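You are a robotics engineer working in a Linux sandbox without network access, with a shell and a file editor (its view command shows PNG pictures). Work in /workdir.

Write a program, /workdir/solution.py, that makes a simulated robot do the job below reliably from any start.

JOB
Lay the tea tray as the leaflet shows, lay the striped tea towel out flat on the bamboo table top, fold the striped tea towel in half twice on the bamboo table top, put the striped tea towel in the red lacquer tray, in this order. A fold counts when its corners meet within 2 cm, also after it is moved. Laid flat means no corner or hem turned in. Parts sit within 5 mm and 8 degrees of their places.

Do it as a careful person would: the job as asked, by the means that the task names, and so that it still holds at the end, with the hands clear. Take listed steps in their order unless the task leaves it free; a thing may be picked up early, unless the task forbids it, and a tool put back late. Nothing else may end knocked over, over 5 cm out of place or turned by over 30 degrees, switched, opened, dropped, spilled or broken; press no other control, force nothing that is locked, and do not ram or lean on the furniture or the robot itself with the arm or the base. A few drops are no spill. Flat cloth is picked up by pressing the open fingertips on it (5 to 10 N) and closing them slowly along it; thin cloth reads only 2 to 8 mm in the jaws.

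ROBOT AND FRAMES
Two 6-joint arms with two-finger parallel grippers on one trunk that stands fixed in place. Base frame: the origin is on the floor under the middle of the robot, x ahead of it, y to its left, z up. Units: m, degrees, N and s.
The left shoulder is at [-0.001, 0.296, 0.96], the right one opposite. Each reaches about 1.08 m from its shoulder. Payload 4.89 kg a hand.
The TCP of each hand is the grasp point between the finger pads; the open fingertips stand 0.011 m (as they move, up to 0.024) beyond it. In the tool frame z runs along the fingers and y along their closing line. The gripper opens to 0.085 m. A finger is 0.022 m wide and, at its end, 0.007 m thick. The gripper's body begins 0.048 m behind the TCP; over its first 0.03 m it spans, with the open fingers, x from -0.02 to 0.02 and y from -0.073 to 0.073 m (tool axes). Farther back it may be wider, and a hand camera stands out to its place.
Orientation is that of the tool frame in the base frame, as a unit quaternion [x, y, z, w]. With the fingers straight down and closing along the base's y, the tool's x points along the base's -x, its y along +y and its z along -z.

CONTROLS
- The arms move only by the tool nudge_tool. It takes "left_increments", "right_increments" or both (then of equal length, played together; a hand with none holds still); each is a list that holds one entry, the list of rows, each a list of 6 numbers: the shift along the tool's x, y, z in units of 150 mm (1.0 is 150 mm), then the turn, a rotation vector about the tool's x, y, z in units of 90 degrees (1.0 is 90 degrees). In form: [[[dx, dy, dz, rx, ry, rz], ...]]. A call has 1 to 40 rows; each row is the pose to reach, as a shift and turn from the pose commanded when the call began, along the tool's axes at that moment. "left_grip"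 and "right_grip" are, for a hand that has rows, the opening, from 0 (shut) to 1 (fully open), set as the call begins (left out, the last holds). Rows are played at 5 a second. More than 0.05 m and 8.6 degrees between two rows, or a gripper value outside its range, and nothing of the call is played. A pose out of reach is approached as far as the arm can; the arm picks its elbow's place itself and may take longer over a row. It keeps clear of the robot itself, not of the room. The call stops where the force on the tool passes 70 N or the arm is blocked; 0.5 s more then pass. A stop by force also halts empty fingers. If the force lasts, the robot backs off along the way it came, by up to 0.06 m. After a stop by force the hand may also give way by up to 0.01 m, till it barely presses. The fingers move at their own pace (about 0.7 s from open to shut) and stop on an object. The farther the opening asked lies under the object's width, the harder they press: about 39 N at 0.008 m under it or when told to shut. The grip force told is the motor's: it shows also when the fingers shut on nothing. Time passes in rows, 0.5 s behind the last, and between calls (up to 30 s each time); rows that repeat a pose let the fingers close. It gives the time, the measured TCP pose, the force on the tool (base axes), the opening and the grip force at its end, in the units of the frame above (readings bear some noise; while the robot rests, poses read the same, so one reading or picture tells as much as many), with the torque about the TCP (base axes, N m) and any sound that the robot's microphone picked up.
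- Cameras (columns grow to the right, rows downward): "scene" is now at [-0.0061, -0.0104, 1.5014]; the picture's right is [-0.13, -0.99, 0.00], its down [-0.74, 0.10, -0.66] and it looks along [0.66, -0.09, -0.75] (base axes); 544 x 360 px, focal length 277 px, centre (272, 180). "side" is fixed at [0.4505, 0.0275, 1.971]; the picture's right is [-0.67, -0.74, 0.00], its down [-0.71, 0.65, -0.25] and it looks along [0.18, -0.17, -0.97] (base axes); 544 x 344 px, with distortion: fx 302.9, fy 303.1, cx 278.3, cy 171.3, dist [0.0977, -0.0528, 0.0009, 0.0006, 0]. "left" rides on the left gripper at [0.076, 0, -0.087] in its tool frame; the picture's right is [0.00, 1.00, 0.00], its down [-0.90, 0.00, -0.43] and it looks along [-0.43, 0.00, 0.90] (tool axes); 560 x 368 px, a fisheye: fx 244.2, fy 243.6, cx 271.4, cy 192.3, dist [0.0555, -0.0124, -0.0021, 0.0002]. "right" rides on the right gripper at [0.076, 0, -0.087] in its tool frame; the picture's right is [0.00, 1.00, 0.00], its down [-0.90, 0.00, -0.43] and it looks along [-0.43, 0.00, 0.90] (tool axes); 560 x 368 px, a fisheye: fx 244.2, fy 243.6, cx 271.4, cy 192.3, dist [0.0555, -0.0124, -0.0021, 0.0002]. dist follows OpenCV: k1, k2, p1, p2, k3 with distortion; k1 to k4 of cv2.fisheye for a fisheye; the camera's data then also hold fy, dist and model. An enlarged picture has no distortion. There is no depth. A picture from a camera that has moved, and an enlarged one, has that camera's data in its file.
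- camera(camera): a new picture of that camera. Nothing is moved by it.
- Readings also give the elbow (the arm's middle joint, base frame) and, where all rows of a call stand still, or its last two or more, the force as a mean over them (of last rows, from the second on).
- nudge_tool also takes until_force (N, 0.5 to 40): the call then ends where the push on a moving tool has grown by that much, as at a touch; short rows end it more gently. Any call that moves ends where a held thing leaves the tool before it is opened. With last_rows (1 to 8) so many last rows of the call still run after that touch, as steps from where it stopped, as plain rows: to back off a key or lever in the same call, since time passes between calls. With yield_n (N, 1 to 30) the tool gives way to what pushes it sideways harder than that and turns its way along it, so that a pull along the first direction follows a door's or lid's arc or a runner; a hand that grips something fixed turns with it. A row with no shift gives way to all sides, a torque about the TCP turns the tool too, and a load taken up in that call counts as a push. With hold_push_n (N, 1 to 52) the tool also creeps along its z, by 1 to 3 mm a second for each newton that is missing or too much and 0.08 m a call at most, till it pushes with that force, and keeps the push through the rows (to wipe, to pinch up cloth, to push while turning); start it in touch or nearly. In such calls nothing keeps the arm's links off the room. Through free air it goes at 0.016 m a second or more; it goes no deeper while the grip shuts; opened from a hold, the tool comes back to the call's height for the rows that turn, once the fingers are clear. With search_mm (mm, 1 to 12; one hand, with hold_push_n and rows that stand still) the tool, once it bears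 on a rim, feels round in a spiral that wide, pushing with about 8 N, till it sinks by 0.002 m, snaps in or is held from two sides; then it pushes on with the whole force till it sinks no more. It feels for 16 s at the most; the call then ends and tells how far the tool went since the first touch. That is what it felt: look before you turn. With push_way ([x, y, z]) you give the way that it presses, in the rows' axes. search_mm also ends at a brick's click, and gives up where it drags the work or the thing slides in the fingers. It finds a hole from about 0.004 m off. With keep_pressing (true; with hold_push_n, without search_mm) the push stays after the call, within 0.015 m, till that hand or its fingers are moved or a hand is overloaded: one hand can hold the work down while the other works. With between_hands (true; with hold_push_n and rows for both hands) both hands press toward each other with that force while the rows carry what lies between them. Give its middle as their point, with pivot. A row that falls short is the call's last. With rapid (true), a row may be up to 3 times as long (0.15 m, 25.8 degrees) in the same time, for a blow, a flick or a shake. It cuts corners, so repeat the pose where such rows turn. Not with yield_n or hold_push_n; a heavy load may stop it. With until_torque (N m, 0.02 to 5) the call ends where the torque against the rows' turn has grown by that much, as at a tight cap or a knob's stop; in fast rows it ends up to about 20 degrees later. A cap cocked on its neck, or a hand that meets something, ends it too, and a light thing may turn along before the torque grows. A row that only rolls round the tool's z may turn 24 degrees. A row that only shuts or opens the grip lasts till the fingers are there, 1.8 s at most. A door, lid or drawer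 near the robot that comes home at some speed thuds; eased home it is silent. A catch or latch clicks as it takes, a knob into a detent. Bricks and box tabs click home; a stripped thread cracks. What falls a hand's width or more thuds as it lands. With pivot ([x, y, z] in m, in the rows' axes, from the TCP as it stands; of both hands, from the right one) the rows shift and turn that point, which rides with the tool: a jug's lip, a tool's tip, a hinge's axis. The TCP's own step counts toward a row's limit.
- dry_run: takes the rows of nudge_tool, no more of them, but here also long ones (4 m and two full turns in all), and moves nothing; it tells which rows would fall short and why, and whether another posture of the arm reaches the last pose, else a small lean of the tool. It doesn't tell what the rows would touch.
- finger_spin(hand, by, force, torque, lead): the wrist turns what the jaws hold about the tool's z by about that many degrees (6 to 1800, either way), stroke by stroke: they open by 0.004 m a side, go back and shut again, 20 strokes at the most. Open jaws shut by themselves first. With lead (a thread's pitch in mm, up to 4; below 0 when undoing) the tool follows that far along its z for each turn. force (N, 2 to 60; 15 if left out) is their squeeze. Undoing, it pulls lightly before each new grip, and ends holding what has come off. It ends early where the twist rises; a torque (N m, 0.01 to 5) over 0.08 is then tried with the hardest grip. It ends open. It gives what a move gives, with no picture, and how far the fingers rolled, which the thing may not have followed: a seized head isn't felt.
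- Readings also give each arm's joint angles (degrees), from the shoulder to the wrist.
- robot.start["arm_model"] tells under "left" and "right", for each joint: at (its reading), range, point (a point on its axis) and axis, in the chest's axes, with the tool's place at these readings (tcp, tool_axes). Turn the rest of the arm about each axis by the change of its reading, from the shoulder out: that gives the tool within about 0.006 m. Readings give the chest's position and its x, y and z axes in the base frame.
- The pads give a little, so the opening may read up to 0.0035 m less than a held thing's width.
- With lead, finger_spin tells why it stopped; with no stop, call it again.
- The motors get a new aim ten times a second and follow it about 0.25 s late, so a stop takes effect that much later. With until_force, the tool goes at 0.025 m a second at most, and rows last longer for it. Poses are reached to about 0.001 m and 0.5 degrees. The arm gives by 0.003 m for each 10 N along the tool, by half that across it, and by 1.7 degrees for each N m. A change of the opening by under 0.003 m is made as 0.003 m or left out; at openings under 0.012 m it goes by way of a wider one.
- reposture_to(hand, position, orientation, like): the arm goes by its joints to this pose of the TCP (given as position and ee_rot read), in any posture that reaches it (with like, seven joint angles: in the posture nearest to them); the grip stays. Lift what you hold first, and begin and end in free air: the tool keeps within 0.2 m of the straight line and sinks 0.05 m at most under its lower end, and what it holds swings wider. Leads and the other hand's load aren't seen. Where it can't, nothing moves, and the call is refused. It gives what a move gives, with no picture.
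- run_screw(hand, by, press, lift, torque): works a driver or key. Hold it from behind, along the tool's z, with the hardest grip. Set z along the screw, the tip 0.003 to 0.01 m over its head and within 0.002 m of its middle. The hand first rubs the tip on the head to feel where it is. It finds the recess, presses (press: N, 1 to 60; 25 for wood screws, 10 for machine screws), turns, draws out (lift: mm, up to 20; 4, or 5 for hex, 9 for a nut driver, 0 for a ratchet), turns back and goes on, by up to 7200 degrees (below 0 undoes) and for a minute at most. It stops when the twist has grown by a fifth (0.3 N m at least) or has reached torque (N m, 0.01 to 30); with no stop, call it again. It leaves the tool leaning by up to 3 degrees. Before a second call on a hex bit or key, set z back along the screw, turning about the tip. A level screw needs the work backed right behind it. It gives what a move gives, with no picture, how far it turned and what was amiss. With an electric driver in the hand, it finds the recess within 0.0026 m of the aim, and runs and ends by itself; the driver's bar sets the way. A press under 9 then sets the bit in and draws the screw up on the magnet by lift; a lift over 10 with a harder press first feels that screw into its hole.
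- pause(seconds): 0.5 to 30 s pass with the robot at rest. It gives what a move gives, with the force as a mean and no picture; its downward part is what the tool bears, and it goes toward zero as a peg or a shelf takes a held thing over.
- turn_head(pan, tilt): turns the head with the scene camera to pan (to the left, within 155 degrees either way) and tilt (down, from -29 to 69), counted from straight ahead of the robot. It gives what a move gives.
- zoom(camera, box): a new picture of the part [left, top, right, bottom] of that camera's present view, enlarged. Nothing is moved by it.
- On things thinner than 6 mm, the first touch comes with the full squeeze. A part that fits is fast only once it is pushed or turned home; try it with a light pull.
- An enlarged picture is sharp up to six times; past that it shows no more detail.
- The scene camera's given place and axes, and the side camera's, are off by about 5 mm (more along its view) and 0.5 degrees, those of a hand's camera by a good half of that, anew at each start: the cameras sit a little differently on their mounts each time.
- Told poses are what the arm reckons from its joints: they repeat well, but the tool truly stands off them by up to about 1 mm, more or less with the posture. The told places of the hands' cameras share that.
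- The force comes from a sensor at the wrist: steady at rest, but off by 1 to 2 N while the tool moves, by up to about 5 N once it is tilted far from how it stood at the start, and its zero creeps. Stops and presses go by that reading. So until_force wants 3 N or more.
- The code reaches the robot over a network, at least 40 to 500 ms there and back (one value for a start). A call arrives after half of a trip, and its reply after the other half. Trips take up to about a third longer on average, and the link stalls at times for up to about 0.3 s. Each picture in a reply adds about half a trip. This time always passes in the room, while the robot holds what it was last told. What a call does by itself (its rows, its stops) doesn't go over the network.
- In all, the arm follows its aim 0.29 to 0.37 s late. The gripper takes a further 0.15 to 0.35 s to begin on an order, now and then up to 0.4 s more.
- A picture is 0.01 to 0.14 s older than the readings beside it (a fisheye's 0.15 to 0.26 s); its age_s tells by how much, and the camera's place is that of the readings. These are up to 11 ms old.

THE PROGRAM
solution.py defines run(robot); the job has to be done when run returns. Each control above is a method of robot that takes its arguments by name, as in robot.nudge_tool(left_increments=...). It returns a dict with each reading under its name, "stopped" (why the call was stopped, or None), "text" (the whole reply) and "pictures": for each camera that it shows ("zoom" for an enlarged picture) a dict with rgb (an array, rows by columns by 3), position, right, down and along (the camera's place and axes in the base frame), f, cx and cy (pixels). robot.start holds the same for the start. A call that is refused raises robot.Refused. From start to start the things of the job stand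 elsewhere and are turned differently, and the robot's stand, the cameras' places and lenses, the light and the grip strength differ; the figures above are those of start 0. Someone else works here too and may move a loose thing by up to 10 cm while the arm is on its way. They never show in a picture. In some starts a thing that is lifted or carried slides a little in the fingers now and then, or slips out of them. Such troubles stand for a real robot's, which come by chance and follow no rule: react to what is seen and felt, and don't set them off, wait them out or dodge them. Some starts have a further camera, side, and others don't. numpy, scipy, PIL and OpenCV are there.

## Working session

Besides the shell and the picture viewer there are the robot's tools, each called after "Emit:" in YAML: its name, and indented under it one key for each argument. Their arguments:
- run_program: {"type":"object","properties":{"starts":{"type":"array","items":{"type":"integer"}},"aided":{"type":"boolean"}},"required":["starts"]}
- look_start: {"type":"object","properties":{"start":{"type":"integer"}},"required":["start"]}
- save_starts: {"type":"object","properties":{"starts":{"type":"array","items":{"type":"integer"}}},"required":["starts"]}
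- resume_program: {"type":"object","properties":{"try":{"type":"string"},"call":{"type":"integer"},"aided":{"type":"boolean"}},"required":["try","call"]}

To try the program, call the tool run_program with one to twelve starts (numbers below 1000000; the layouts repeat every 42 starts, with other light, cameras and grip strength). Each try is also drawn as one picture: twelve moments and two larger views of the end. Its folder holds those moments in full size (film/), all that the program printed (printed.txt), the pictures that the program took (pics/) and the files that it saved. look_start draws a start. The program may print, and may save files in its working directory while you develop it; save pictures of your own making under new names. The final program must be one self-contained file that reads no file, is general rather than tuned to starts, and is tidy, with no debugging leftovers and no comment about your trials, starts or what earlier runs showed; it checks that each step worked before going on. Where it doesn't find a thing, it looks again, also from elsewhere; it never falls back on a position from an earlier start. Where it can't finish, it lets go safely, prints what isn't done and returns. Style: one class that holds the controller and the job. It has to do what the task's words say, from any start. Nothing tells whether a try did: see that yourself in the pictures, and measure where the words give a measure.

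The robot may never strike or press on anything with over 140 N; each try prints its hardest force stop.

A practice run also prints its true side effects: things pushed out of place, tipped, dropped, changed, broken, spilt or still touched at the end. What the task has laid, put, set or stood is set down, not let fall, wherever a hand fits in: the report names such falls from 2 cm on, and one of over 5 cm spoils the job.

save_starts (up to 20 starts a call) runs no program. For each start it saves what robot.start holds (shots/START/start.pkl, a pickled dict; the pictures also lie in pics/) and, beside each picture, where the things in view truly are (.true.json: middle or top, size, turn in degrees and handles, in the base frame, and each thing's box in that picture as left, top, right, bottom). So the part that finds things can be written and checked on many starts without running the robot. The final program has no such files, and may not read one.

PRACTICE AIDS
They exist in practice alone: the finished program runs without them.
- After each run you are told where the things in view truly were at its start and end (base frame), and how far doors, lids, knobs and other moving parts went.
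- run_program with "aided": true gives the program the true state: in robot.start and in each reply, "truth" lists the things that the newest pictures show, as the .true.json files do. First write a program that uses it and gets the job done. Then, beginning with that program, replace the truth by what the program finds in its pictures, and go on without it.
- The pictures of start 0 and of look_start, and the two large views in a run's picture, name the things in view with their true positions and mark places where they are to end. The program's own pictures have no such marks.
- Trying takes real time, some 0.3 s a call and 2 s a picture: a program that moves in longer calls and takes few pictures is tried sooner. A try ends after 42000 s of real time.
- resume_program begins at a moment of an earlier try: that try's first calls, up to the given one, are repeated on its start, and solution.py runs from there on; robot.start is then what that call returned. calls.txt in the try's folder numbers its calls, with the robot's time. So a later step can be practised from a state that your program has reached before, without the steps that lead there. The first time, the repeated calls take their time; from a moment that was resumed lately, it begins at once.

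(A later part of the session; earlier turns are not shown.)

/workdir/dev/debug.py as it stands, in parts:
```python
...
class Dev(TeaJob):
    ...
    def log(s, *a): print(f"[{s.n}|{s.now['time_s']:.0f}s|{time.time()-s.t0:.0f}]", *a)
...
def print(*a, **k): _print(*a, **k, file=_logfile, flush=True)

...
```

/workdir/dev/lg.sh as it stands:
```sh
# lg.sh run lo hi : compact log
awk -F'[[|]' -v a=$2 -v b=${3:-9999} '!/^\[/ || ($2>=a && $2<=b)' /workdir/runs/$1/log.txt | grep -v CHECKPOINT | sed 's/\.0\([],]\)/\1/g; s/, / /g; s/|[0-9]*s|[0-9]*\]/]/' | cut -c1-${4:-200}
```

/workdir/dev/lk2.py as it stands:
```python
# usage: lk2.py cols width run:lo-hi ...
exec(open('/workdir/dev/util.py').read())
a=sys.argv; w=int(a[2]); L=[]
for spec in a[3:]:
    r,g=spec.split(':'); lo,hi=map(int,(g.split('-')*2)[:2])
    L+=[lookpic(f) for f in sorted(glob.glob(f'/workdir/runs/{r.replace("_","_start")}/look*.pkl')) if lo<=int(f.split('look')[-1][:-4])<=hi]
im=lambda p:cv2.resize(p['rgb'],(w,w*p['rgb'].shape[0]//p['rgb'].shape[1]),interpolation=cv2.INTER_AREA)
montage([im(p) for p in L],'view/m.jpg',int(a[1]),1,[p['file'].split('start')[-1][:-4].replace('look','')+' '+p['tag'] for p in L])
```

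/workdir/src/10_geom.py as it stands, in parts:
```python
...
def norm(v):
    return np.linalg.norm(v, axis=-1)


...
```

Emit:
run_program:
  starts: [2,6,10,11,12,14,15,18,21,24,29,31]
  aided: true

```text
start 2: the program ran to its end; ended at 629 s after 283 calls; force stops 0; side effects: none; picture: runs/033_start2/film.png
truly, at the start (base frame, m): clay teapot middle [0.604, -0.494, 0.767], turned -87.0 degrees; teapot lid middle [0.499, -0.543, 0.754], turned -34.0 degrees; small tea cup middle [0.503, -0.316, 0.756], turned -95.0 degrees; small tea cup middle [0.572, -0.367, 0.756], turned -180.0 degrees; small tea cup middle [0.616, -0.247, 0.756], turned -159.0 degrees; striped tea towel middle [0.78, -0.132, 0.759], its own corners [[0.768, -0.012, 0.741], [0.74, -0.129, 0.742], [0.78, -0.25, 0.741], [0.836, -0.078, 0.76]], 22% lying open; bamboo table top top [0.784, -0.12, 0.74], turned -90.0 degrees; towel tray top [0.639, 0.199, 0.744], turned -103.0 degrees; red lacquer tray middle [0.639, 0.199, 0.749], turned -103.0 degrees; tea tray middle [0.734, -0.435, 0.751], turned -90.0 degrees
truly, at the end (base frame, m): clay teapot middle [0.734, -0.494, 0.785], turned -90.0 degrees; teapot lid middle [0.735, -0.494, 0.82], turned -34.0 degrees; small tea cup middle [0.701, -0.355, 0.774], turned -95.0 degrees; small tea cup middle [0.759, -0.388, 0.774], turned -178.0 degrees; small tea cup middle [0.702, -0.419, 0.774], turned -160.0 degrees; striped tea towel middle [0.647, 0.218, 0.748], its own corners [[0.719, 0.134, 0.745], [0.719, 0.139, 0.755], [0.712, 0.129, 0.752], [0.712, 0.134, 0.755]], 26% lying open; bamboo table top top [0.784, -0.12, 0.74], turned -90.0 degrees; towel tray top [0.64, 0.202, 0.744], turned -103.0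 degrees; red lacquer tray middle [0.64, 0.202, 0.749], turned -103.0 degrees; tea tray middle [0.734, -0.435, 0.751], turned -90.0 degrees

start 6: the program ran to its end; ended at 967 s after 397 calls; force stops 0; side effects: none; picture: runs/033_start6/film.png
truly, at the start (base frame, m): clay teapot middle [0.687, -0.609, 0.767], turned 62.0 degrees; teapot lid middle [0.559, -0.62, 0.754], turned -34.0 degrees; small tea cup middle [0.581, -0.49, 0.756], turned -111.0 degrees; small tea cup middle [0.666, -0.449, 0.756], turned 121.0 degrees; small tea cup middle [0.772, -0.358, 0.756], turned 86.0 degrees; striped tea towel middle [0.81, -0.229, 0.762], its own corners [[0.774, -0.117, 0.741], [0.774, -0.245, 0.741], [0.854, -0.331, 0.741], [0.926, -0.161, 0.751]], 25% lying open; bamboo table top top [0.884, -0.22, 0.74], turned -90.0 degrees; towel tray top [0.725, 0.075, 0.744], turned -86.0 degrees; red lacquer tray middle [0.725, 0.075, 0.749], turned -86.0 degrees
truly, at the end (base frame, m): clay teapot middle [0.833, -0.595, 0.785], turned -90.0 degrees; teapot lid middle [0.833, -0.596, 0.82], turned -34.0 degrees; small tea cup middle [0.801, -0.457, 0.774], turned -111.0 degrees; small tea cup middle [0.8, -0.519, 0.774], turned 120.0 degrees; small tea cup middle [0.861, -0.489, 0.774], turned 85.0 degrees; striped tea towel middle [0.669, -0.257, 0.745], its own corners [[0.751, -0.402, 0.765], [0.829, -0.115, 0.744], [0.628, -0.067, 0.741], [0.613, -0.383, 0.745]], 64% lying open; bamboo table top top [0.884, -0.22, 0.74], turned -90.0 degrees; towel tray top [0.722, 0.072, 0.744], turned -87.0 degrees; red lacquer tray middle [0.722, 0.072, 0.749], turned -87.0 degrees; leaflet middle [1.034, -0.377, 0.873], turned -86.0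 degrees

start 10: the program ran to its end; ended at 1029 s after 370 calls; force stops 0; side effects: none; picture: runs/033_start10/film.png
truly, at the start (base frame, m): clay teapot middle [0.588, -0.506, 0.767], turned -95.0 degrees; teapot lid middle [0.584, -0.178, 0.754], turned 152.0 degrees; small tea cup middle [0.484, -0.361, 0.756], turned -58.0 degrees; small tea cup middle [0.478, -0.532, 0.756], turned -94.0 degrees; small tea cup middle [0.648, -0.265, 0.756], turned -70.0 degrees; striped tea towel middle [0.736, -0.092, 0.759], its own corners [[0.753, 0.025, 0.741], [0.695, -0.088, 0.741], [0.733, -0.199, 0.741], [0.859, -0.026, 0.741]], 26% lying open; bamboo table top top [0.784, -0.12, 0.74], turned -90.0 degrees; towel tray top [0.689, 0.199, 0.744], turned -96.0 degrees; red lacquer tray middle [0.689, 0.199, 0.749], turned -96.0 degrees; tea tray middle [0.734, -0.435, 0.751], turned -90.0 degrees
truly, at the end (base frame, m): clay teapot middle [0.732, -0.496, 0.785], turned -90.0 degrees; teapot lid middle [0.731, -0.496, 0.82], turned 152.0 degrees; small tea cup middle [0.699, -0.42, 0.774], turned -59.0 degrees; small tea cup middle [0.7, -0.359, 0.774], turned -83.0 degrees; small tea cup middle [0.759, -0.388, 0.774], turned -71.0 degrees; striped tea towel middle [0.5, -0.101, 0.749], its own corners [[0.527, 0.123, 0.741], [0.57, -0.14, 0.741], [0.47, -0.306, 0.742], [0.528, -0.066, 0.742]], 28% lying open; bamboo table top top [0.784, -0.12, 0.74], turned -90.0 degrees; towel tray top [0.689, 0.199, 0.744], turned -96.0 degrees; red lacquer tray middle [0.689, 0.199, 0.749], turned -96.0 degrees

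start 11: the program ran to its end; ended at 893 s after 330 calls; force stops 0; side effects: none; picture: runs/033_start11/film.png
truly, at the start (base frame, m): clay teapot middle [0.568, -0.492, 0.767], turned -92.0 degrees; teapot lid middle [0.475, -0.537, 0.754], turned 150.0 degrees; small tea cup middle [0.521, -0.37, 0.756], turned -5.0 degrees; small tea cup middle [0.493, -0.226, 0.756], turned -169.0 degrees; small tea cup middle [0.609, -0.314, 0.756], turned -73.0 degrees; striped tea towel middle [0.639, -0.099, 0.761], its own corners [[0.674, 0.008, 0.741], [0.6, -0.09, 0.741], [0.616, -0.218, 0.741], [0.745, -0.041, 0.741]], 24% lying open; bamboo table top top [0.784, -0.12, 0.74], turned -90.0 degrees; towel tray top [0.645, 0.167, 0.744], turned -83.0 degrees; red lacquer tray middle [0.645, 0.167, 0.749], turned -83.0 degrees; tea tray middle [0.734, -0.435, 0.751], turned -90.0 degrees
truly, at the end (base frame, m): clay teapot middle [0.733, -0.494, 0.785], turned -90.0 degrees; teapot lid middle [0.733, -0.494, 0.82], turned 151.0 degrees; small tea cup middle [0.701, -0.419, 0.774], turned -5.0 degrees; small tea cup middle [0.699, -0.356, 0.774], turned -170.0 degrees; small tea cup middle [0.76, -0.387, 0.774], turned -72.0 degrees; striped tea towel middle [0.639, -0.135, 0.744], its own corners [[0.443, -0.259, 0.741], [0.785, -0.269, 0.751], [0.813, -0.02, 0.748], [0.503, 0.029, 0.741]], 87% lying open; bamboo table top top [0.784, -0.12, 0.74], turned -90.0 degrees; towel tray top [0.646, 0.168, 0.744], turned -83.0 degrees; red lacquer tray middle [0.646, 0.168, 0.749], turned -83.0 degrees; leaflet middle [0.957, -0.278, 0.873], turned -85.0 degrees

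start 12: the program ran to its end; ended at 882 s after 360 calls; force stops 0; side effects: none; picture: runs/033_start12/film.png
truly, at the start (base frame, m): clay teapot middle [0.595, -0.522, 0.767], turned -85.0 degrees; teapot lid middle [0.5, -0.485, 0.754], turned 109.0 degrees; small tea cup middle [0.499, -0.274, 0.756], turned -19.0 degrees; small tea cup middle [0.484, -0.382, 0.756], turned 6.0 degrees; small tea cup middle [0.602, -0.37, 0.756], turned -97.0 degrees; striped tea towel middle [0.748, -0.158, 0.758], its own corners [[0.764, -0.031, 0.741], [0.705, -0.145, 0.742], [0.754, -0.277, 0.741], [0.803, -0.103, 0.754]], 24% lying open; bamboo table top top [0.784, -0.12, 0.74], turned -90.0 degrees; towel tray top [0.649, 0.164, 0.744], turned -88.0 degrees; red lacquer tray middle [0.649, 0.164, 0.749], turned -88.0 degrees; tea tray middle [0.734, -0.435, 0.751], turned -90.0 degrees
truly, at the end (base frame, m): clay teapot middle [0.733, -0.495, 0.785], turned -90.0 degrees; teapot lid middle [0.733, -0.495, 0.82], turned 109.0 degrees; small tea cup middle [0.701, -0.357, 0.774], turned -18.0 degrees; small tea cup middle [0.699, -0.417, 0.774], turned 7.0 degrees; small tea cup middle [0.76, -0.386, 0.774], turned -98.0 degrees; striped tea towel middle [0.71, -0.153, 0.748], its own corners [[0.816, -0.285, 0.754], [0.809, -0.246, 0.763], [0.792, 0.031, 0.741], [0.55, -0.196, 0.741]], 54% lying open; bamboo table top top [0.784, -0.12, 0.74], turned -90.0 degrees; towel tray top [0.649, 0.164, 0.744], turned -88.0 degrees; red lacquer tray middle [0.649, 0.164, 0.749], turned -88.0 degrees

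start 14: the program ran to its end; ended at 844 s after 349 calls; force stops 0; side effects: none; picture: runs/033_start14/film.png
truly, at the start (base frame, m): clay teapot middle [0.64, -0.559, 0.767], turned -88.0 degrees; teapot lid middle [0.525, -0.536, 0.754], turned -85.0 degrees; small tea cup middle [0.596, -0.406, 0.756], turned -86.0 degrees; small tea cup middle [0.602, -0.247, 0.756], turned 7.0 degrees; small tea cup middle [0.749, -0.318, 0.756], turned -84.0 degrees; striped tea towel middle [0.713, -0.175, 0.761], its own corners [[0.707, -0.059, 0.741], [0.666, -0.169, 0.742], [0.731, -0.289, 0.741], [0.844, -0.13, 0.759]], 26% lying open; bamboo table top top [0.834, -0.17, 0.74], turned -90.0 degrees; towel tray top [0.759, 0.112, 0.744], turned -93.0 degrees; red lacquer tray middle [0.759, 0.112, 0.749], turned -93.0 degrees; tea tray middle [0.784, -0.485, 0.751], turned -90.0 degrees
truly, at the end (base frame, m): clay teapot middle [0.787, -0.546, 0.785], turned -90.0 degrees; teapot lid middle [0.787, -0.547, 0.82], turned -91.0 degrees; small tea cup middle [0.752, -0.47, 0.774], turned -86.0 degrees; small tea cup middle [0.751, -0.407, 0.774], turned 7.0 degrees; small tea cup middle [0.812, -0.44, 0.774], turned -84.0 degrees; striped tea towel middle [0.579, -0.171, 0.749], its own corners [[0.73, -0.11, 0.748], [0.538, -0.365, 0.749], [0.644, -0.203, 0.741], [0.553, 0.01, 0.747]], 46% lying open; bamboo table top top [0.834, -0.17, 0.74], turned -90.0 degrees; towel tray top [0.759, 0.112, 0.744], turned -93.0 degrees; red lacquer tray middle [0.759, 0.112, 0.749], turned -93.0 degrees; leaflet middle [1.016, -0.297, 0.873], turned -93.0 degrees

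start 15: the program ran to its end; ended at 946 s after 367 calls; force stops 0; side effects: none; picture: runs/033_start15/film.png
truly, at the start (base frame, m): clay teapot middle [0.6, -0.49, 0.767], turned -90.0 degrees; teapot lid middle [0.509, -0.261, 0.754], turned 174.0 degrees; small tea cup middle [0.521, -0.418, 0.756], turned 170.0 degrees; small tea cup middle [0.614, -0.352, 0.756], turned 161.0 degrees; small tea cup middle [0.492, -0.526, 0.756], turned 140.0 degrees; striped tea towel middle [0.689, -0.174, 0.761], its own corners [[0.697, -0.067, 0.741], [0.645, -0.171, 0.741], [0.699, -0.297, 0.741], [0.8, -0.113, 0.741]], 25% lying open; bamboo table top top [0.784, -0.12, 0.74], turned -90.0 degrees; towel tray top [0.617, 0.18, 0.744], turned -109.0 degrees; red lacquer tray middle [0.617, 0.18, 0.749], turned -109.0 degrees; tea tray middle [0.734, -0.435, 0.751], turned -90.0 degrees
truly, at the end (base frame, m): clay teapot middle [0.733, -0.494, 0.785], turned -90.0 degrees; teapot lid middle [0.733, -0.494, 0.82], turned 174.0 degrees; small tea cup middle [0.7, -0.419, 0.774], turned 170.0 degrees; small tea cup middle [0.76, -0.389, 0.774], turned 160.0 degrees; small tea cup middle [0.701, -0.357, 0.774], turned 170.0 degrees; striped tea towel middle [0.628, -0.153, 0.744], its own corners [[0.81, -0.039, 0.752], [0.488, -0.025, 0.76], [0.452, -0.301, 0.747], [0.791, -0.24, 0.753]], 80% lying open; bamboo table top top [0.784, -0.12, 0.74], turned -90.0 degrees; towel tray top [0.617, 0.18, 0.744], turned -109.0 degrees; red lacquer tray middle [0.617, 0.18, 0.749], turned -109.0 degrees

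start 18: the program ran to its end; ended at 931 s after 383 calls; force stops 0; side effects: none; picture: runs/033_start18/film.png
truly, at the start (base frame, m): clay teapot middle [0.608, -0.544, 0.767], turned -95.0 degrees; teapot lid middle [0.492, -0.556, 0.754], turned -85.0 degrees; small tea cup middle [0.489, -0.401, 0.756], turned -76.0 degrees; small tea cup middle [0.57, -0.404, 0.756], turned 63.0 degrees; small tea cup middle [0.529, -0.31, 0.756], turned -56.0 degrees; striped tea towel middle [0.745, -0.158, 0.762], its own corners [[0.713, -0.049, 0.741], [0.713, -0.17, 0.742], [0.782, -0.264, 0.741], [0.757, -0.107, 0.767]], 20% lying open; bamboo table top top [0.784, -0.17, 0.74], turned -90.0 degrees; towel tray top [0.626, 0.116, 0.744], turned -81.0 degrees; red lacquer tray middle [0.626, 0.116, 0.749], turned -81.0 degrees; tea tray middle [0.734, -0.485, 0.751], turned -90.0 degrees
truly, at the end (base frame, m): clay teapot middle [0.735, -0.545, 0.785], turned -90.0 degrees; teapot lid middle [0.735, -0.546, 0.82], turned -70.0 degrees; small tea cup middle [0.7, -0.468, 0.774], turned -76.0 degrees; small tea cup middle [0.758, -0.437, 0.774], turned 63.0 degrees; small tea cup middle [0.699, -0.405, 0.774], turned -59.0 degrees; striped tea towel middle [0.633, -0.198, 0.742], its own corners [[0.806, -0.345, 0.756], [0.46, -0.339, 0.748], [0.457, -0.047, 0.743], [0.797, -0.074, 0.748]], 97% lying open; bamboo table top top [0.784, -0.17, 0.74], turned -90.0 degrees; towel tray top [0.649, 0.121, 0.744], turned -78.0 degrees; red lacquer tray middle [0.649, 0.121, 0.749], turned -78.0 degrees

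start 21: the program ran to its end; ended at 927 s after 369 calls; force stops 0; side effects: none; picture: runs/033_start21/film.png
truly, at the start (base frame, m): clay teapot middle [0.506, -0.584, 0.767], turned -85.0 degrees; teapot lid middle [0.388, -0.628, 0.754], turned -165.0 degrees; small tea cup middle [0.395, -0.541, 0.756], turned -163.0 degrees; small tea cup middle [0.419, -0.425, 0.756], turned 107.0 degrees; small tea cup middle [0.521, -0.302, 0.756], turned -112.0 degrees; striped tea towel middle [0.554, -0.164, 0.76], its own corners [[0.585, -0.063, 0.741], [0.518, -0.161, 0.741], [0.548, -0.278, 0.741], [0.66, -0.086, 0.741]], 23% lying open; bamboo table top top [0.684, -0.22, 0.74], turned -90.0 degrees; towel tray top [0.555, 0.069, 0.744], turned -98.0 degrees; red lacquer tray middle [0.555, 0.069, 0.749], turned -98.0 degrees; tea tray middle [0.634, -0.535, 0.751], turned -90.0 degrees; leaflet middle [0.843, -0.333, 0.873], turned -84.0 degrees
truly, at the end (base frame, m): clay teapot middle [0.635, -0.595, 0.785], turned -90.0 degrees; teapot lid middle [0.633, -0.595, 0.82], turned -151.0 degrees; small tea cup middle [0.66, -0.488, 0.774], turned -163.0 degrees; small tea cup middle [0.601, -0.518, 0.774], turned 108.0 degrees; small tea cup middle [0.599, -0.458, 0.774], turned -85.0 degrees; striped tea towel middle [0.495, -0.226, 0.744], its own corners [[0.617, -0.049, 0.742], [0.63, -0.383, 0.754], [0.392, -0.406, 0.764], [0.416, -0.078, 0.745]], 79% lying open; bamboo table top top [0.684, -0.22, 0.74], turned -90.0 degrees; towel tray top [0.555, 0.069, 0.744], turned -98.0 degrees; red lacquer tray middle [0.555, 0.069, 0.749], turned -98.0 degrees; leaflet middle [0.843, -0.333, 0.873], turned -84.0 degrees

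start 24: the program ran to its end; ended at 1061 s after 438 calls; force stops 0; side effects: none; picture: runs/033_start24/film.png
truly, at the start (base frame, m): clay teapot middle [0.55, -0.48, 0.767], turned -93.0 degrees; teapot lid middle [0.537, -0.193, 0.754], turned 132.0 degrees; small tea cup middle [0.469, -0.513, 0.756], turned -104.0 degrees; small tea cup middle [0.427, -0.385, 0.756], turned 93.0 degrees; small tea cup middle [0.537, -0.365, 0.756], turned 121.0 degrees; striped tea towel middle [0.709, -0.127, 0.763], its own corners [[0.733, -0.017, 0.741], [0.678, -0.126, 0.741], [0.695, -0.247, 0.741], [0.827, -0.088, 0.77]], 24% lying open; bamboo table top top [0.734, -0.12, 0.74], turned -90.0 degrees; towel tray top [0.529, 0.182, 0.744], turned -87.0 degrees; red lacquer tray middle [0.529, 0.182, 0.749], turned -87.0 degrees; tea tray middle [0.684, -0.435, 0.751], turned -90.0 degrees
truly, at the end (base frame, m): clay teapot middle [0.685, -0.496, 0.785], turned -91.0 degrees; teapot lid middle [0.685, -0.497, 0.82], turned 131.0 degrees; small tea cup middle [0.653, -0.42, 0.774], turned -60.0 degrees; small tea cup middle [0.651, -0.358, 0.777], turned 84.0 degrees; small tea cup middle [0.711, -0.389, 0.774], turned 121.0 degrees; striped tea towel middle [0.53, 0.198, 0.748], its own corners [[0.618, 0.132, 0.746], [0.619, 0.134, 0.745], [0.612, 0.134, 0.76], [0.614, 0.131, 0.748]], 26% lying open; bamboo table top top [0.734, -0.12, 0.74], turned -90.0 degrees; towel tray top [0.528, 0.183, 0.744], turned -87.0 degrees; red lacquer tray middle [0.528, 0.183, 0.749], turned -87.0 degrees; tea tray middle [0.684, -0.435, 0.751], turned -90.0 degrees

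start 29: the program ran to its end; ended at 661 s after 287 calls; force stops 0; side effects: none; picture: runs/033_start29/film.png
truly, at the start (base frame, m): clay teapot middle [0.514, -0.483, 0.767], turned -85.0 degrees; teapot lid middle [0.456, -0.319, 0.754], turned -40.0 degrees; small tea cup middle [0.436, -0.59, 0.756], turned 88.0 degrees; small tea cup middle [0.421, -0.424, 0.756], turned 3.0 degrees; small tea cup middle [0.604, -0.316, 0.756], turned -97.0 degrees; striped tea towel middle [0.707, -0.174, 0.762], its own corners [[0.693, -0.051, 0.741], [0.672, -0.178, 0.741], [0.729, -0.284, 0.741], [0.824, -0.133, 0.761]], 26% lying open; bamboo table top top [0.734, -0.17, 0.74], turned -90.0 degrees; towel tray top [0.671, 0.155, 0.744], turned -96.0 degrees; tea tray middle [0.684, -0.485, 0.751], turned -90.0 degrees; red lacquer tray middle [0.671, 0.155, 0.749], turned -96.0 degrees
truly, at the end (base frame, m): clay teapot middle [0.682, -0.546, 0.785], turned -91.0 degrees; teapot lid middle [0.681, -0.546, 0.82], turned -40.0 degrees; small tea cup middle [0.652, -0.408, 0.774], turned 102.0 degrees; small tea cup middle [0.65, -0.47, 0.774], turned 4.0 degrees; small tea cup middle [0.709, -0.438, 0.774], turned -97.0 degrees; striped tea towel middle [0.674, 0.158, 0.749], its own corners [[0.751, 0.071, 0.745], [0.749, 0.079, 0.755], [0.747, 0.072, 0.755], [0.757, 0.106, 0.751]], 27% lying open; bamboo table top top [0.734, -0.17, 0.74], turned -90.0 degrees; towel tray top [0.671, 0.156, 0.744], turned -96.0 degrees; tea tray middle [0.684, -0.485, 0.751], turned -90.0 degrees; red lacquer tray middle [0.671, 0.156, 0.749], turned -96.0 degrees

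start 31: the program ran to its end; ended at 1016 s after 372 calls; force stops 0; side effects: none; picture: runs/033_start31/film.png
truly, at the start (base frame, m): clay teapot middle [0.705, -0.525, 0.767], turned -81.0 degrees; teapot lid middle [0.597, -0.575, 0.754], turned -110.0 degrees; small tea cup middle [0.609, -0.47, 0.756], turned -90.0 degrees; small tea cup middle [0.588, -0.355, 0.756], turned 156.0 degrees; small tea cup middle [0.692, -0.287, 0.756], turned -22.0 degrees; striped tea towel middle [0.773, -0.124, 0.759], its own corners [[0.764, -0.008, 0.741], [0.745, -0.134, 0.741], [0.798, -0.23, 0.741], [0.893, -0.062, 0.749]], 24% lying open; bamboo table top top [0.884, -0.17, 0.74], turned -90.0 degrees; towel tray top [0.828, 0.135, 0.744], turned -105.0 degrees
truly, at the end (base frame, m): clay teapot middle [0.835, -0.545, 0.785], turned -90.0 degrees; teapot lid middle [0.836, -0.544, 0.82], turned -110.0 degrees; small tea cup middle [0.86, -0.438, 0.774], turned -91.0 degrees; small tea cup middle [0.801, -0.406, 0.774], turned 149.0 degrees; small tea cup middle [0.801, -0.47, 0.774], turned -22.0 degrees; striped tea towel middle [0.711, -0.199, 0.743], its own corners [[0.855, -0.369, 0.749], [0.823, -0.049, 0.759], [0.557, -0.037, 0.749], [0.612, -0.329, 0.76]], 84% lying open; bamboo table top top [0.884, -0.17, 0.74], turned -90.0 degrees; towel tray top [0.828, 0.135, 0.744], turned -105.0 degrees; red lacquer tray middle [0.828, 0.135, 0.749], turned -105.0 degrees; leaflet middle [1.083, -0.24, 0.873], turned -83.0 degrees
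```

```bash
cd /workdir
cat > dev/sum.py <<'E'
import glob,re,sys,numpy as np
for d in sorted(glob.glob('/workdir/runs/'+sys.argv[1]+'*'),key=lambda d:(int(d.split('start')[1]),d)):
    L=open(d+'/log.txt').read().splitlines(); row='== '+d.split('start')[-1]+' '+' '.join(l.split('VARIANT')[1] for l in L if 'VARIANT' in l)+[l.split(']')[0] for l in L if l.startswith('[')][-1]+']'
    for l in L:
        n=l[1:].split('|')[0]
        if ' pinch {' in l and 'retry' in l: row+=' R'
        if 'TOWEL check' in l:
            op=float(l.split(']]')[1].split()[0]); c=np.array(eval(l[l.index('[['):l.index(']]')+2])); k=l.split('check')[1][0]
            D=np.sort([np.linalg.norm(c[i]-c[j]) for i in range(4) for j in range(i)])
        if '] hang_taut' in l: t='%.0f'%(100*float(l.split('->')[1]))
        for a,b in (('] lay_doubled','D'),('] draw_over','W'),('] lay_flat','F')):
            if a in l: row+=' '+b+t
        for a,b in (('] stroke_out','stroke'),('] shake_out','shake'),('] SHORT','(short!)'),('] STOP','(stop!)'),('] GAP','(gap!)')):
            if a in l and not row.endswith(b): row+=' '+b
        if 'SHEET' in l:
            ok='+' if 'SHEET True' in l else '-'
            row+={'0':'@%s:%.0f%s'%(n,100*op,ok.strip('-')),'1':' <%s %.0f,%.0f%s>'%(n,*D[:2],ok),'2':' <<%s %.0f%s>>'%(n,D[-1],ok)}[k]
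        if 'anew' in l or 'Stopped' in l: row+=' !'+l.split(':')[1][:40]+'\n     '
    print(row,'|',[l for l in L if l][-1][-20:])
E
python3 dev/sum.py 033
```

```text
== 2 [283|629s|2476]@101:22 D33@116:37 (stop!) R ! the fingers got no hold of the towel.
     @134:38 D37@149:48 W25@164:98 F23@186:99+ stroke@195:100+ <210 5,23+> <219 5,23+> <228 5,23+> <237 5,23+> <<251 15+>> <<262 18+>> <<276 13+>> | [283|629s|2476] END
== 6 [397|967s|4890]@132:25 D34@147:38 W21@162:94 F26@184:100+ stroke@193:100+ (short!) ! a hand was stopped on its way (out of r
      shake@223:25 D23@238:34 D42@253:44 W20@268:92 F26@290:97+ (short!) ! a hand was stopped on its way (out of r
      shake@322:27 D17@337:33 D32@352:32 W15@367:61 D34@382:51 D30@397:64 | KeyError: 'time'
== 10 [370|1028s|5122]@102:26 D32@117:37 W22@132:74 F23@154:99 W26@169:91 F25@191:100 D42@206:48 W22@221:96 F25@243:99 D43@258:51 W22@273:88 F25@295:98 D40@310:48 D28@325:35 D41@340:25 D41@355:28 D43@370:28 | KeyError: 'time'
== 11 [330|892s|4918]@101:24 D34@116:36 W21@131:62 D38@146:44 W21@161:94 F26@183:99+ stroke@192:99+ (short!) ! a hand was stopped on its way (out of r
      (short!) ! a hand was stopped on its way (out of r
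      shake@225:27 D22@240:27 D22@255:21 D25@270:21 D22@285:43 W16@300:65 D39@315:49 W21@330:87 | KeyError: 'time'
== 12 [360|882s|4904]@101:24 D39@116:48 W22@131:84 F26@153:99+ <168 8,9-> ! the fold came out uneven.
      shake@186:26 (stop!) (short!) ! the towel has left the fingers.
     @202:19 D27@217:32 W21@232:87 F26@254:97+ <269 19,24-> ! the fold came out uneven.
      shake@285:22 D17@300:24 D16@315:26 W24@330:25 D25@345:31 W26@360:54 | KeyError: 'time'
== 14 [349|844s|4821]@116:26 D34@131:38 W23@146:95 F26@168:99+ (short!) ! a hand was stopped on its way (out of r
      (short!) ! a hand was stopped on its way (out of r
      (short!) ! a hand was stopped on its way (out of r
      shake@200:27 D25@215:22 D27@230:27 D26@245:27 D27@260:44 D31@275:40 shake@289:20 D25@304:31 D20@319:46 W15@334:42 D37@349:46 | KeyError: 'time'
== 15 [367|945s|4953]@101:25 D35@116:36 W22@131:88 F26@153:100+ (short!) ! a hand was stopped on its way (out of r
      shake@183:26 D29@198:58 (stop!) R W23@218:90 F26@240:99 W25@255:88 F26@277:100 D42@292:52 D28@307:45 D42@322:29 D31@337:30 D42@352:42 (gap!) W17@367:80 | KeyError: 'time'
== 18 [383|931s|4995]@101:20 D34@116:47 W20@131:93 F26@153:99+ stroke@162:99+ (short!) ! a hand was stopped on its way (out of r
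      shake@192:22 D26@207:31 D40@222:52 W22@237:97+ (short!) ! a hand was stopped on its way (out of r
      shake@269:25 (stop!) (short!) ! the towel has left the fingers.
     @286:23 D19@301:32 D26@316:40 W20@331:76 D41@346:46 W21@361:84 F26@383:97+ | KeyError: 'time'
== 21 [369|927s|4974]@101:23 D20@116:69 W21@131:98+ <146 15,26-> ! the fold came out uneven.
      shake@162:24 D20@177:47 W22@192:74 D35@207:53 W20@222:89 F26@244:99+ <259 5,7+> <268 5,6+> <277 6,6+> ! the fingers missed the towel's end.
      shake@309:25 D31@324:23 D31@339:23 D30@354:52 D27@369:79 | KeyError: 'time'
== 24 [438|1060s|4269]@226:24 D36@241:42 D23@256:42 D41@271:35 W21@286:83 F26@308:99+ stroke@315:99+ W26@330:91 F26@352:100+ stroke@359:100+ <374 4,12+> <383 3,12+> <392 3,17+> <<406 19+>> <<417 20+>> <<431 17+>> | [438|1060s|4269] END
== 29 [287|661s|2308]@113:26 D34@128:39 W21@143:81 F26@165:100+ stroke@174:100+ <189 5,15+> <198 5,16+> <207 5,15+> <<221 15+>> <<232 15+>> <<246 36->> ! the towel came to lie untidily in the t
      ! the red tray was not found.
      ! the red tray was not found.
      ! the red tray was not found.
      ! the red tray was not found.
      ! the red tray was not found.
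      ! spreading and folding the towel into th
      | [287|661s|2308] END
== 31 [372|1016s|5019] (stop!) (short!)@129:24 D36@144:43 W22@159:76 F24@181:99+ stroke@190:99+ (short!) ! a hand was stopped on its way (out of r
      shake@222:25 D30@237:34 D28@252:49 D28@267:71 D39@282:47 W19@297:79 D40@312:52 D26@327:65 (gap!) W19@342:80 D38@357:55 D27@372:84 | KeyError: 'time'
```

```bash
cd /workdir; grep -H -E "SHORT|STOP" runs/033*/log.txt | sed 's/runs.033_start//; s/.log.txt//; s/time_s.*//; s/, / /g; s/approached as.*//' | cut -c1-190 | head -40; sed -n '150,160p' runs/033_start15/calls.txt | cut -c1-250
```

```text
11:[205|532s|2168] SHORT left [0.485 0.301 1.0111 0.0 0.0 0.0] [0.7078 -0.0124 0.8627 -89.9152 -34.4615 -0.1078] ['left hand out of reach 
11:[206|533s|2170] SHORT left [0.485 0.301 1.0111 0.0 0.0 0.0] [0.7066 -0.0121 0.8738 -89.9152 -34.3065 -0.2722] ['left hand out of reach 
12:[191|446s|1692] STOP stopped in row 4 (left hand): the held thing left the tool; the commanded pose is now the measured one
12:[191|446s|1692] SHORT left [0.7012 -0.0 1.0825 -90.0 0.0 0.0] [0.659 -0.0575 0.8593 -138.4036 -7.0861 -4.2871] []
12:[191|446s|1692] SHORT right [0.7012 -0.1498 1.0825 90.0 0.0 0.0] [0.5347 -0.1627 0.8594 43.6668 6.6629 4.6461] []
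14:[180|406s|1465] SHORT left [0.7569 -0.0588 0.81 -90.0835 -26.9306 -5.9549] [0.7453 -0.0581 0.8 -89.9167 -26.4894 -6.0703] ['left hand out of reach 
14:[181|407s|1467] SHORT left [0.535 0.251 1.0111 0.0 0.0 0.0] [0.7428 -0.0564 0.8315 -90.0 -26.1597 -6.0494] ['left hand out of reach 
14:[182|408s|1469] SHORT left [0.535 0.251 1.0111 0.0 0.0 0.0] [0.7406 -0.0549 0.8621 -89.5003 -25.7327 -6.573] ['left hand out of reach 
14:[183|409s|1471] SHORT left [0.535 0.251 1.0111 0.0 0.0 0.0] [0.7387 -0.0545 0.8742 -89.5003 -25.6547 -6.4917] ['left hand out of reach 
15:[166|395s|1424] SHORT left [0.485 0.299 1.0111 0.0 0.0 0.0] [0.7081 -0.0162 0.8525 -90.0848 -34.3842 0.0255] ['left hand out of reach 
15:[203|500s|1982] STOP stopped in row 4 (left hand): the held thing left the tool; the commanded pose is now the measured one
18:[175|390s|1429] SHORT left [0.485 0.251 1.0111 0.0 0.0 0.0] [0.7073 -0.0643 0.8515 -90.0 -30.5798 -3.3613] ['left hand out of reach 
18:[250|579s|2471] SHORT left [0.485 0.251 1.0111 0.0 0.0 0.0] [0.7069 -0.0663 0.841 -90.2522 -30.6873 -3.0497] ['left hand out of reach 
18:[274|648s|2767] STOP stopped in row 5 (right hand): the held thing left the tool; the commanded pose is now the measured one
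18:[274|648s|2767] SHORT left [0.7032 -0.0531 1.0825 -90.0 0.0 0.0] [0.5475 -0.1457 0.8631 -15.6752 8.1266 0.155] []
18:[274|648s|2767] SHORT right [0.7032 -0.2111 1.0825 90.0 0.0 0.0] [0.7073 -0.1816 0.8596 147.9988 -7.8094 2.7165] []
2:[126|264s|830] STOP stopped in row 4 (right hand): the held thing left the tool; the commanded pose is now the measured one
31:[33|74s|142] STOP stopped in row 7 (right hand): the held thing left the tool; the commanded pose is now the measured one
31:[33|74s|142] SHORT right [0.835 -0.5431 0.8096 90.1735 0.0606 -19.9999] [0.7039 -0.4773 0.8102 96.7523 2.4043 -20.0104] []
31:[203|507s|1671] SHORT left [0.585 0.249 1.0111 0.0 0.0 0.0] [0.7944 -0.0545 0.8384 -89.7525 -17.7496 -11.943] ['left hand out of reach 
6:[206|467s|1572] SHORT left [0.587 0.199 1.0111 0.0 0.0 0.0] [0.7987 -0.0955 0.8414 -89.8354 -13.9862 -15.0051] ['left hand out of reach 
6:[303|718s|2877] SHORT left [0.587 0.199 1.0111 0.0 0.0 0.0] [0.7955 -0.1014 0.839 -90.0824 -14.1066 -15.2262] ['left hand out of reach 
150 353.0 s nudge_tool
151 356.8 s nudge_tool
152 359.9 s nudge_tool
153 360.1 s zoom
154 365.5 s nudge_tool
155 367.2 s nudge_tool
156 368.9 s nudge_tool
157 375.7 s nudge_tool
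158 381.1 s nudge_tool
159 381.3 s zoom
160 387.0 s nudge_tool
```

```bash
cd /workdir; for a in 10:154 10:191 10:243 10:295 15:240 15:277 12:168 12:269 21:146 2:210 24:315; do sh dev/lg.sh 033_start${a%:*} ${a#*:} ${a#*:} 160 | grep -E "^\[.*(TOWEL|SHEET)" | sed "s/^/$a /"; done; python3 dev/lk2.py 4 450 033_10:154 033_10:191 033_10:243 033_15:240 033_15:277 033_12:153 033_12:168 033_12:254 033_12:269 033_21:146 033_2:195 033_2:210
```

```text
10:154 [154] TOWEL check0 [[380 626 5] [43 605 19] [23 329 3] [376 334 1]] 0.99 0.759 [0 0.0851]
10:154 [154] SHEET False ([356 291 355 295] 0.0126 [4 3 1 17]) area 0.991
10:191 [191] TOWEL check0 [[367 634 4] [31 601 22] [25 324 2] [380 340 1]] 1.0 0.762 [0 0.0851]
10:191 [191] SHEET False ([355 296 358 297] 0.0135 [5 3 0 19]) area 1.004
10:243 [243] TOWEL check0 [[366 639 5] [21 601 14] [27 322 7] [365 362 1]] 0.99 0.754 [0 0.0847]
10:243 [243] SHEET False ([355 289 355 298] 0.0126 [2 10 1 15]) area 0.989
10:295 [295] TOWEL check0 [[350 663 4] [17 637 19] [-6 365 8] [340 376 1]] 0.98 0.759 [0 0.0851]
10:295 [295] SHEET False ([351 288 355 295] 0.0124 [2 4 2 14]) area 0.977
15:240 [240] TOWEL check0 [[28 594 3] [351 557 4] [380 294 4] [25 300 7]] 0.99 0.748 [0 0.0852]
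15:240 [240] SHEET False ([357 292 352 296] 0.013 [2 0 19 3]) area 0.991
15:277 [277] TOWEL check0 [[26 593 3] [351 558 1] [378 296 8] [29 297 6]] 1.0 0.749 [0 0.0852]
15:277 [277] SHEET False ([353 291 356 299] 0.0159 [1 2 22 4]) area 0.995
12:168 [168] TOWEL check1 [[73 618 3] [71 609 4] [57 315 1] [56 321 6]] 0.5 0.751 [0.0224 0.0847]
12:168 [168] SHEET False ([176 286 178 307] 0.0057 [7 1 1 7]) area 1.001
12:269 [269] TOWEL check1 [[79 278 4] [67 299 1] [54 593 4] [54 574 3]] 0.51 0.77 [0.0216 0.0851]
12:269 [269] SHEET False ([176 287 178 319] 0.0144 [16 3 0 10]) area 1.005
21:146 [146] TOWEL check1 [[68 302 1] [71 317 3] [89 610 12] [68 599 1]] 0.52 0.754 [0.0217 0.0853]
21:146 [146] SHEET False ([177 299 176 312] 0.0149 [3 1 2 16]) area 1.028
2:210 [210] TOWEL check1 [[70 613 1] [75 603 21] [70 312 2] [66 315 1]] 0.51 0.761 [0.0224 0.0848]
2:210 [210] SHEET True ([179 295 177 302] 0.0044 [7 1 1 4]) area 1.017
24:315 [315] TOWEL check0 [[370 634 6] [16 612 1] [29 320 1] [367 356 1]] 0.99 0.749 [0 0.0848]
24:315 [315] SHEET True ([355 289 353 298] 0.0067 [4 9 1 4]) area 0.991
```

View /workdir/view/m.jpg

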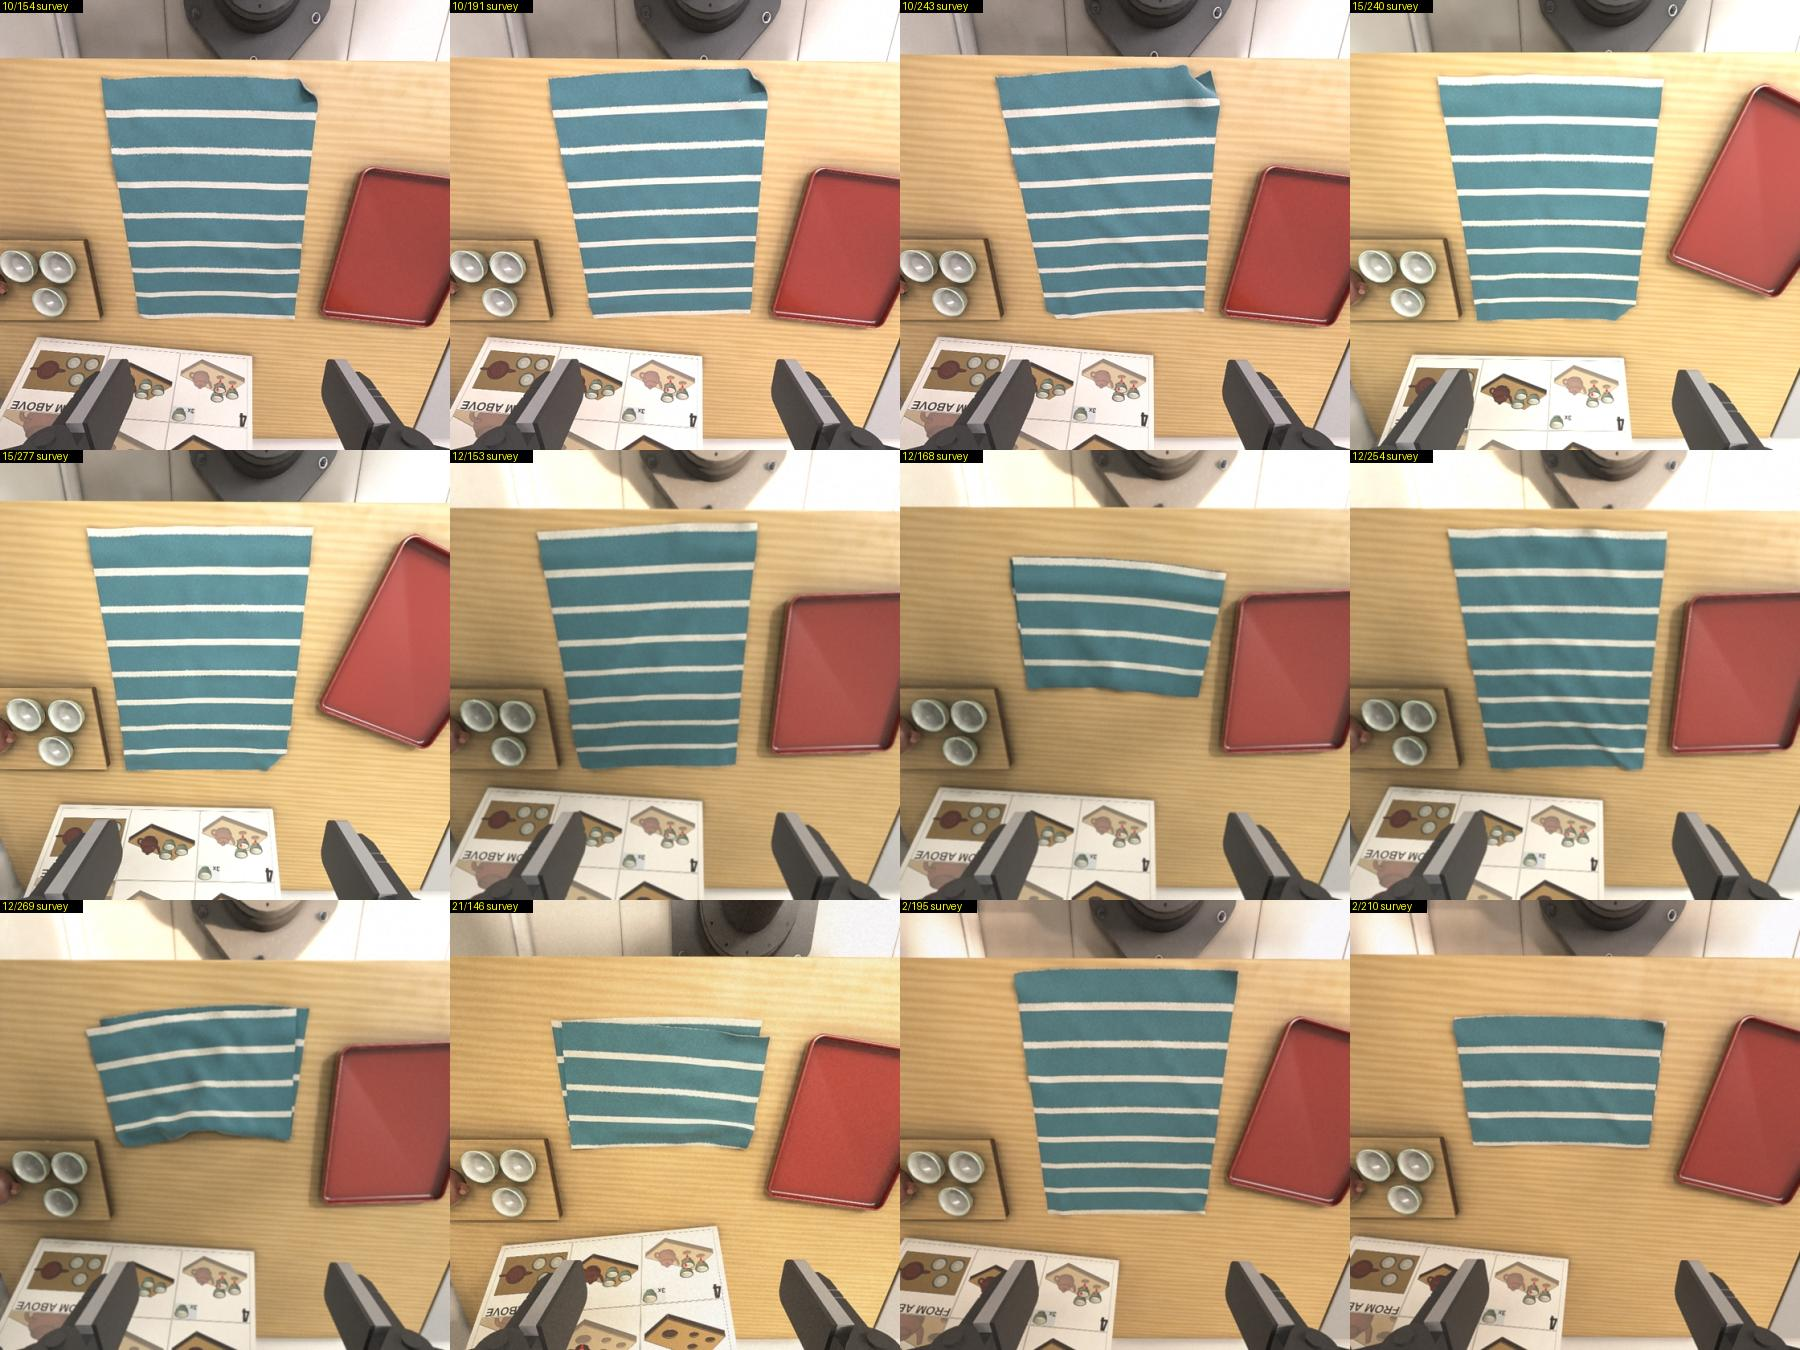

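```bash
cd /workdir; cat > dev/f1.py <<'E'
import glob,sys,pickle,numpy as np
def C(l): return np.array(eval(l[l.index('[['):l.index(']]')+2]))
for d in sorted(glob.glob('/workdir/runs/'+sys.argv[1]+'*'),key=lambda d:(int(d.split('start')[1]),d)):
    L=open(d+'/log.txt').read().splitlines(); S=sorted(glob.glob(d+'/state*.pkl'))
    if not S: continue
    st=pickle.load(open(S[0],'rb')); o=np.array([st['front'],st['wall']])
    for i,l in enumerate(L):
        if 'TOWEL laid' not in l: continue
        j=max(k for k in range(i) if 'TOWEL check' in L[k])
        if 'check0' not in L[j]: continue
        c=C(L[j]); e=C(l); p=[m for m in L[j:i] if ' pinch {' in m][0]; P=eval(p[p.index('{'):p.index('}')+1]); op=eval(p[p.rindex('['):])
        row='%s@%s '%(d.split('start')[1],L[j][1:].split('|')[0])+L[j+1].split('SHEET True')[1].split('area')[0].replace('.0,','').replace('.0]',']')
        for k,h in enumerate(('left','right')):
            idx=np.argsort(c[:,1]*(-1 if k==0 else 1))[:2]; idx=idx[np.argsort(c[idx,0])]
            row+=' | off %+.0f op %.1f z%s d%s'%(1000*(P[h][0]-o[0])-c[idx,0].mean(),1000*op[k],c[idx,2],e[idx[1]]-e[idx[0]])
        print(row)
E
python3 dev/f1.py 033; python3 dev/f1.py 031
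```

```text
2@195  ([357 294 356 299], 0.0045, [6 3 0 4])  | off -2 op 2.4 z[16  6] d[ -5   9 -19] | off -2 op 2.4 z[1 1] d[-4  3 -1]
6@193  ([357 293 354 297], 0.0041, [4 1 0 6])  | off +2 op 2.5 z[13 10] d[ -7   8 -13] | off -5 op 2.9 z[1 1] d[-1  3  0]
6@290  ([350 289 356 294], 0.0059, [3 1 3 4])  | off +0 op 2.5 z[1 5] d[-2 -7  0] | off -3 op 2.5 z[1 5] d[-1 -8 -3]
11@192  ([359 291 350 296], 0.0041, [6 3 2 3])  | off -2 op 2.4 z[9 2] d[ -3   5 -10] | off -1 op 2.4 z[1 1] d[-2  3 -1]
12@153  ([352 291 358 295], 0.0037, [1 5 3 3])  | off -2 op 2.4 z[1 1] d[-2 -9  1] | off -5 op 2.0 z[5 1] d[ 0 -6 -5]
12@254  ([358 287 349 298], 0.0082, [5 2 1 2])  | off -6 op 2.0 z[1 1] d[ 0 19  0] | off -4 op 5.5 z[5 4] d[-12  21  -3]
14@168  ([353 293 356 298], 0.0037, [4 1 1 3])  | off -2 op 2.4 z[1 6] d[-1  4 -3] | off -1 op 2.7 z[1 1] d[-1  3 -2]
15@153  ([355 292 360 295], 0.0025, [1 2 2 4])  | off -2 op 2.8 z[5 1] d[-2 -3 -2] | off +3 op 2.8 z[ 2 13] d[ 1 -5 -5]
18@162  ([358 289 354 296], 0.0037, [5 2 1 4])  | off -3 op 2.4 z[12  2] d[ -5  11 -12] | off -3 op 2.9 z[1 1] d[-5  7  0]
18@237  ([344 289 359 291], 0.0056, [7 1 5 7])  | off -3 op 2.4 z[17  1] d[ -9   7 -17] | off +0 op 1.9 z[1 2] d[ 0 -1 -2]
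21@131  ([356 287 350 296], 0.0066, [6 7 3 2])  | off -6 op 2.8 z[10  6] d[-21 -11 -11] | off -1 op 1.9 z[1 1] d[ -3 -15  -2]
21@244  ([355 290 355 297], 0.0047, [5 4 4 2])  | off -3 op 1.9 z[1 7] d[-1  5 -2] | off +3 op 2.5 z[1 1] d[-3  6  0]
24@359  ([355 294 359 297], 0.0046, [3 1 0 5])  | off +1 op 2.9 z[ 1 17] d[-3 -2 -1] | off -3 op 2.3 z[9 6] d[ -4  -5 -10]
29@174  ([360 295 357 298], 0.0057, [4 4 1 2])  | off -3 op 2.5 z[10  6] d[ -5   9 -11] | off -0 op 2.5 z[1 1] d[-1  5 -1]
31@190  ([354 292 354 297], 0.0029, [3 2 1 5])  | off -2 op 2.4 z[16  5] d[ -5  11 -17] | off -2 op 2.4 z[1 1] d[-6  6  0]
4@152  ([353 290 358 297], 0.0037, [1 2 5 3])  | off +0 op 2.4 z[1 1] d[  4 -14   0] | off -3 op 2.8 z[2 2] d[ 0 -5 -5]
```

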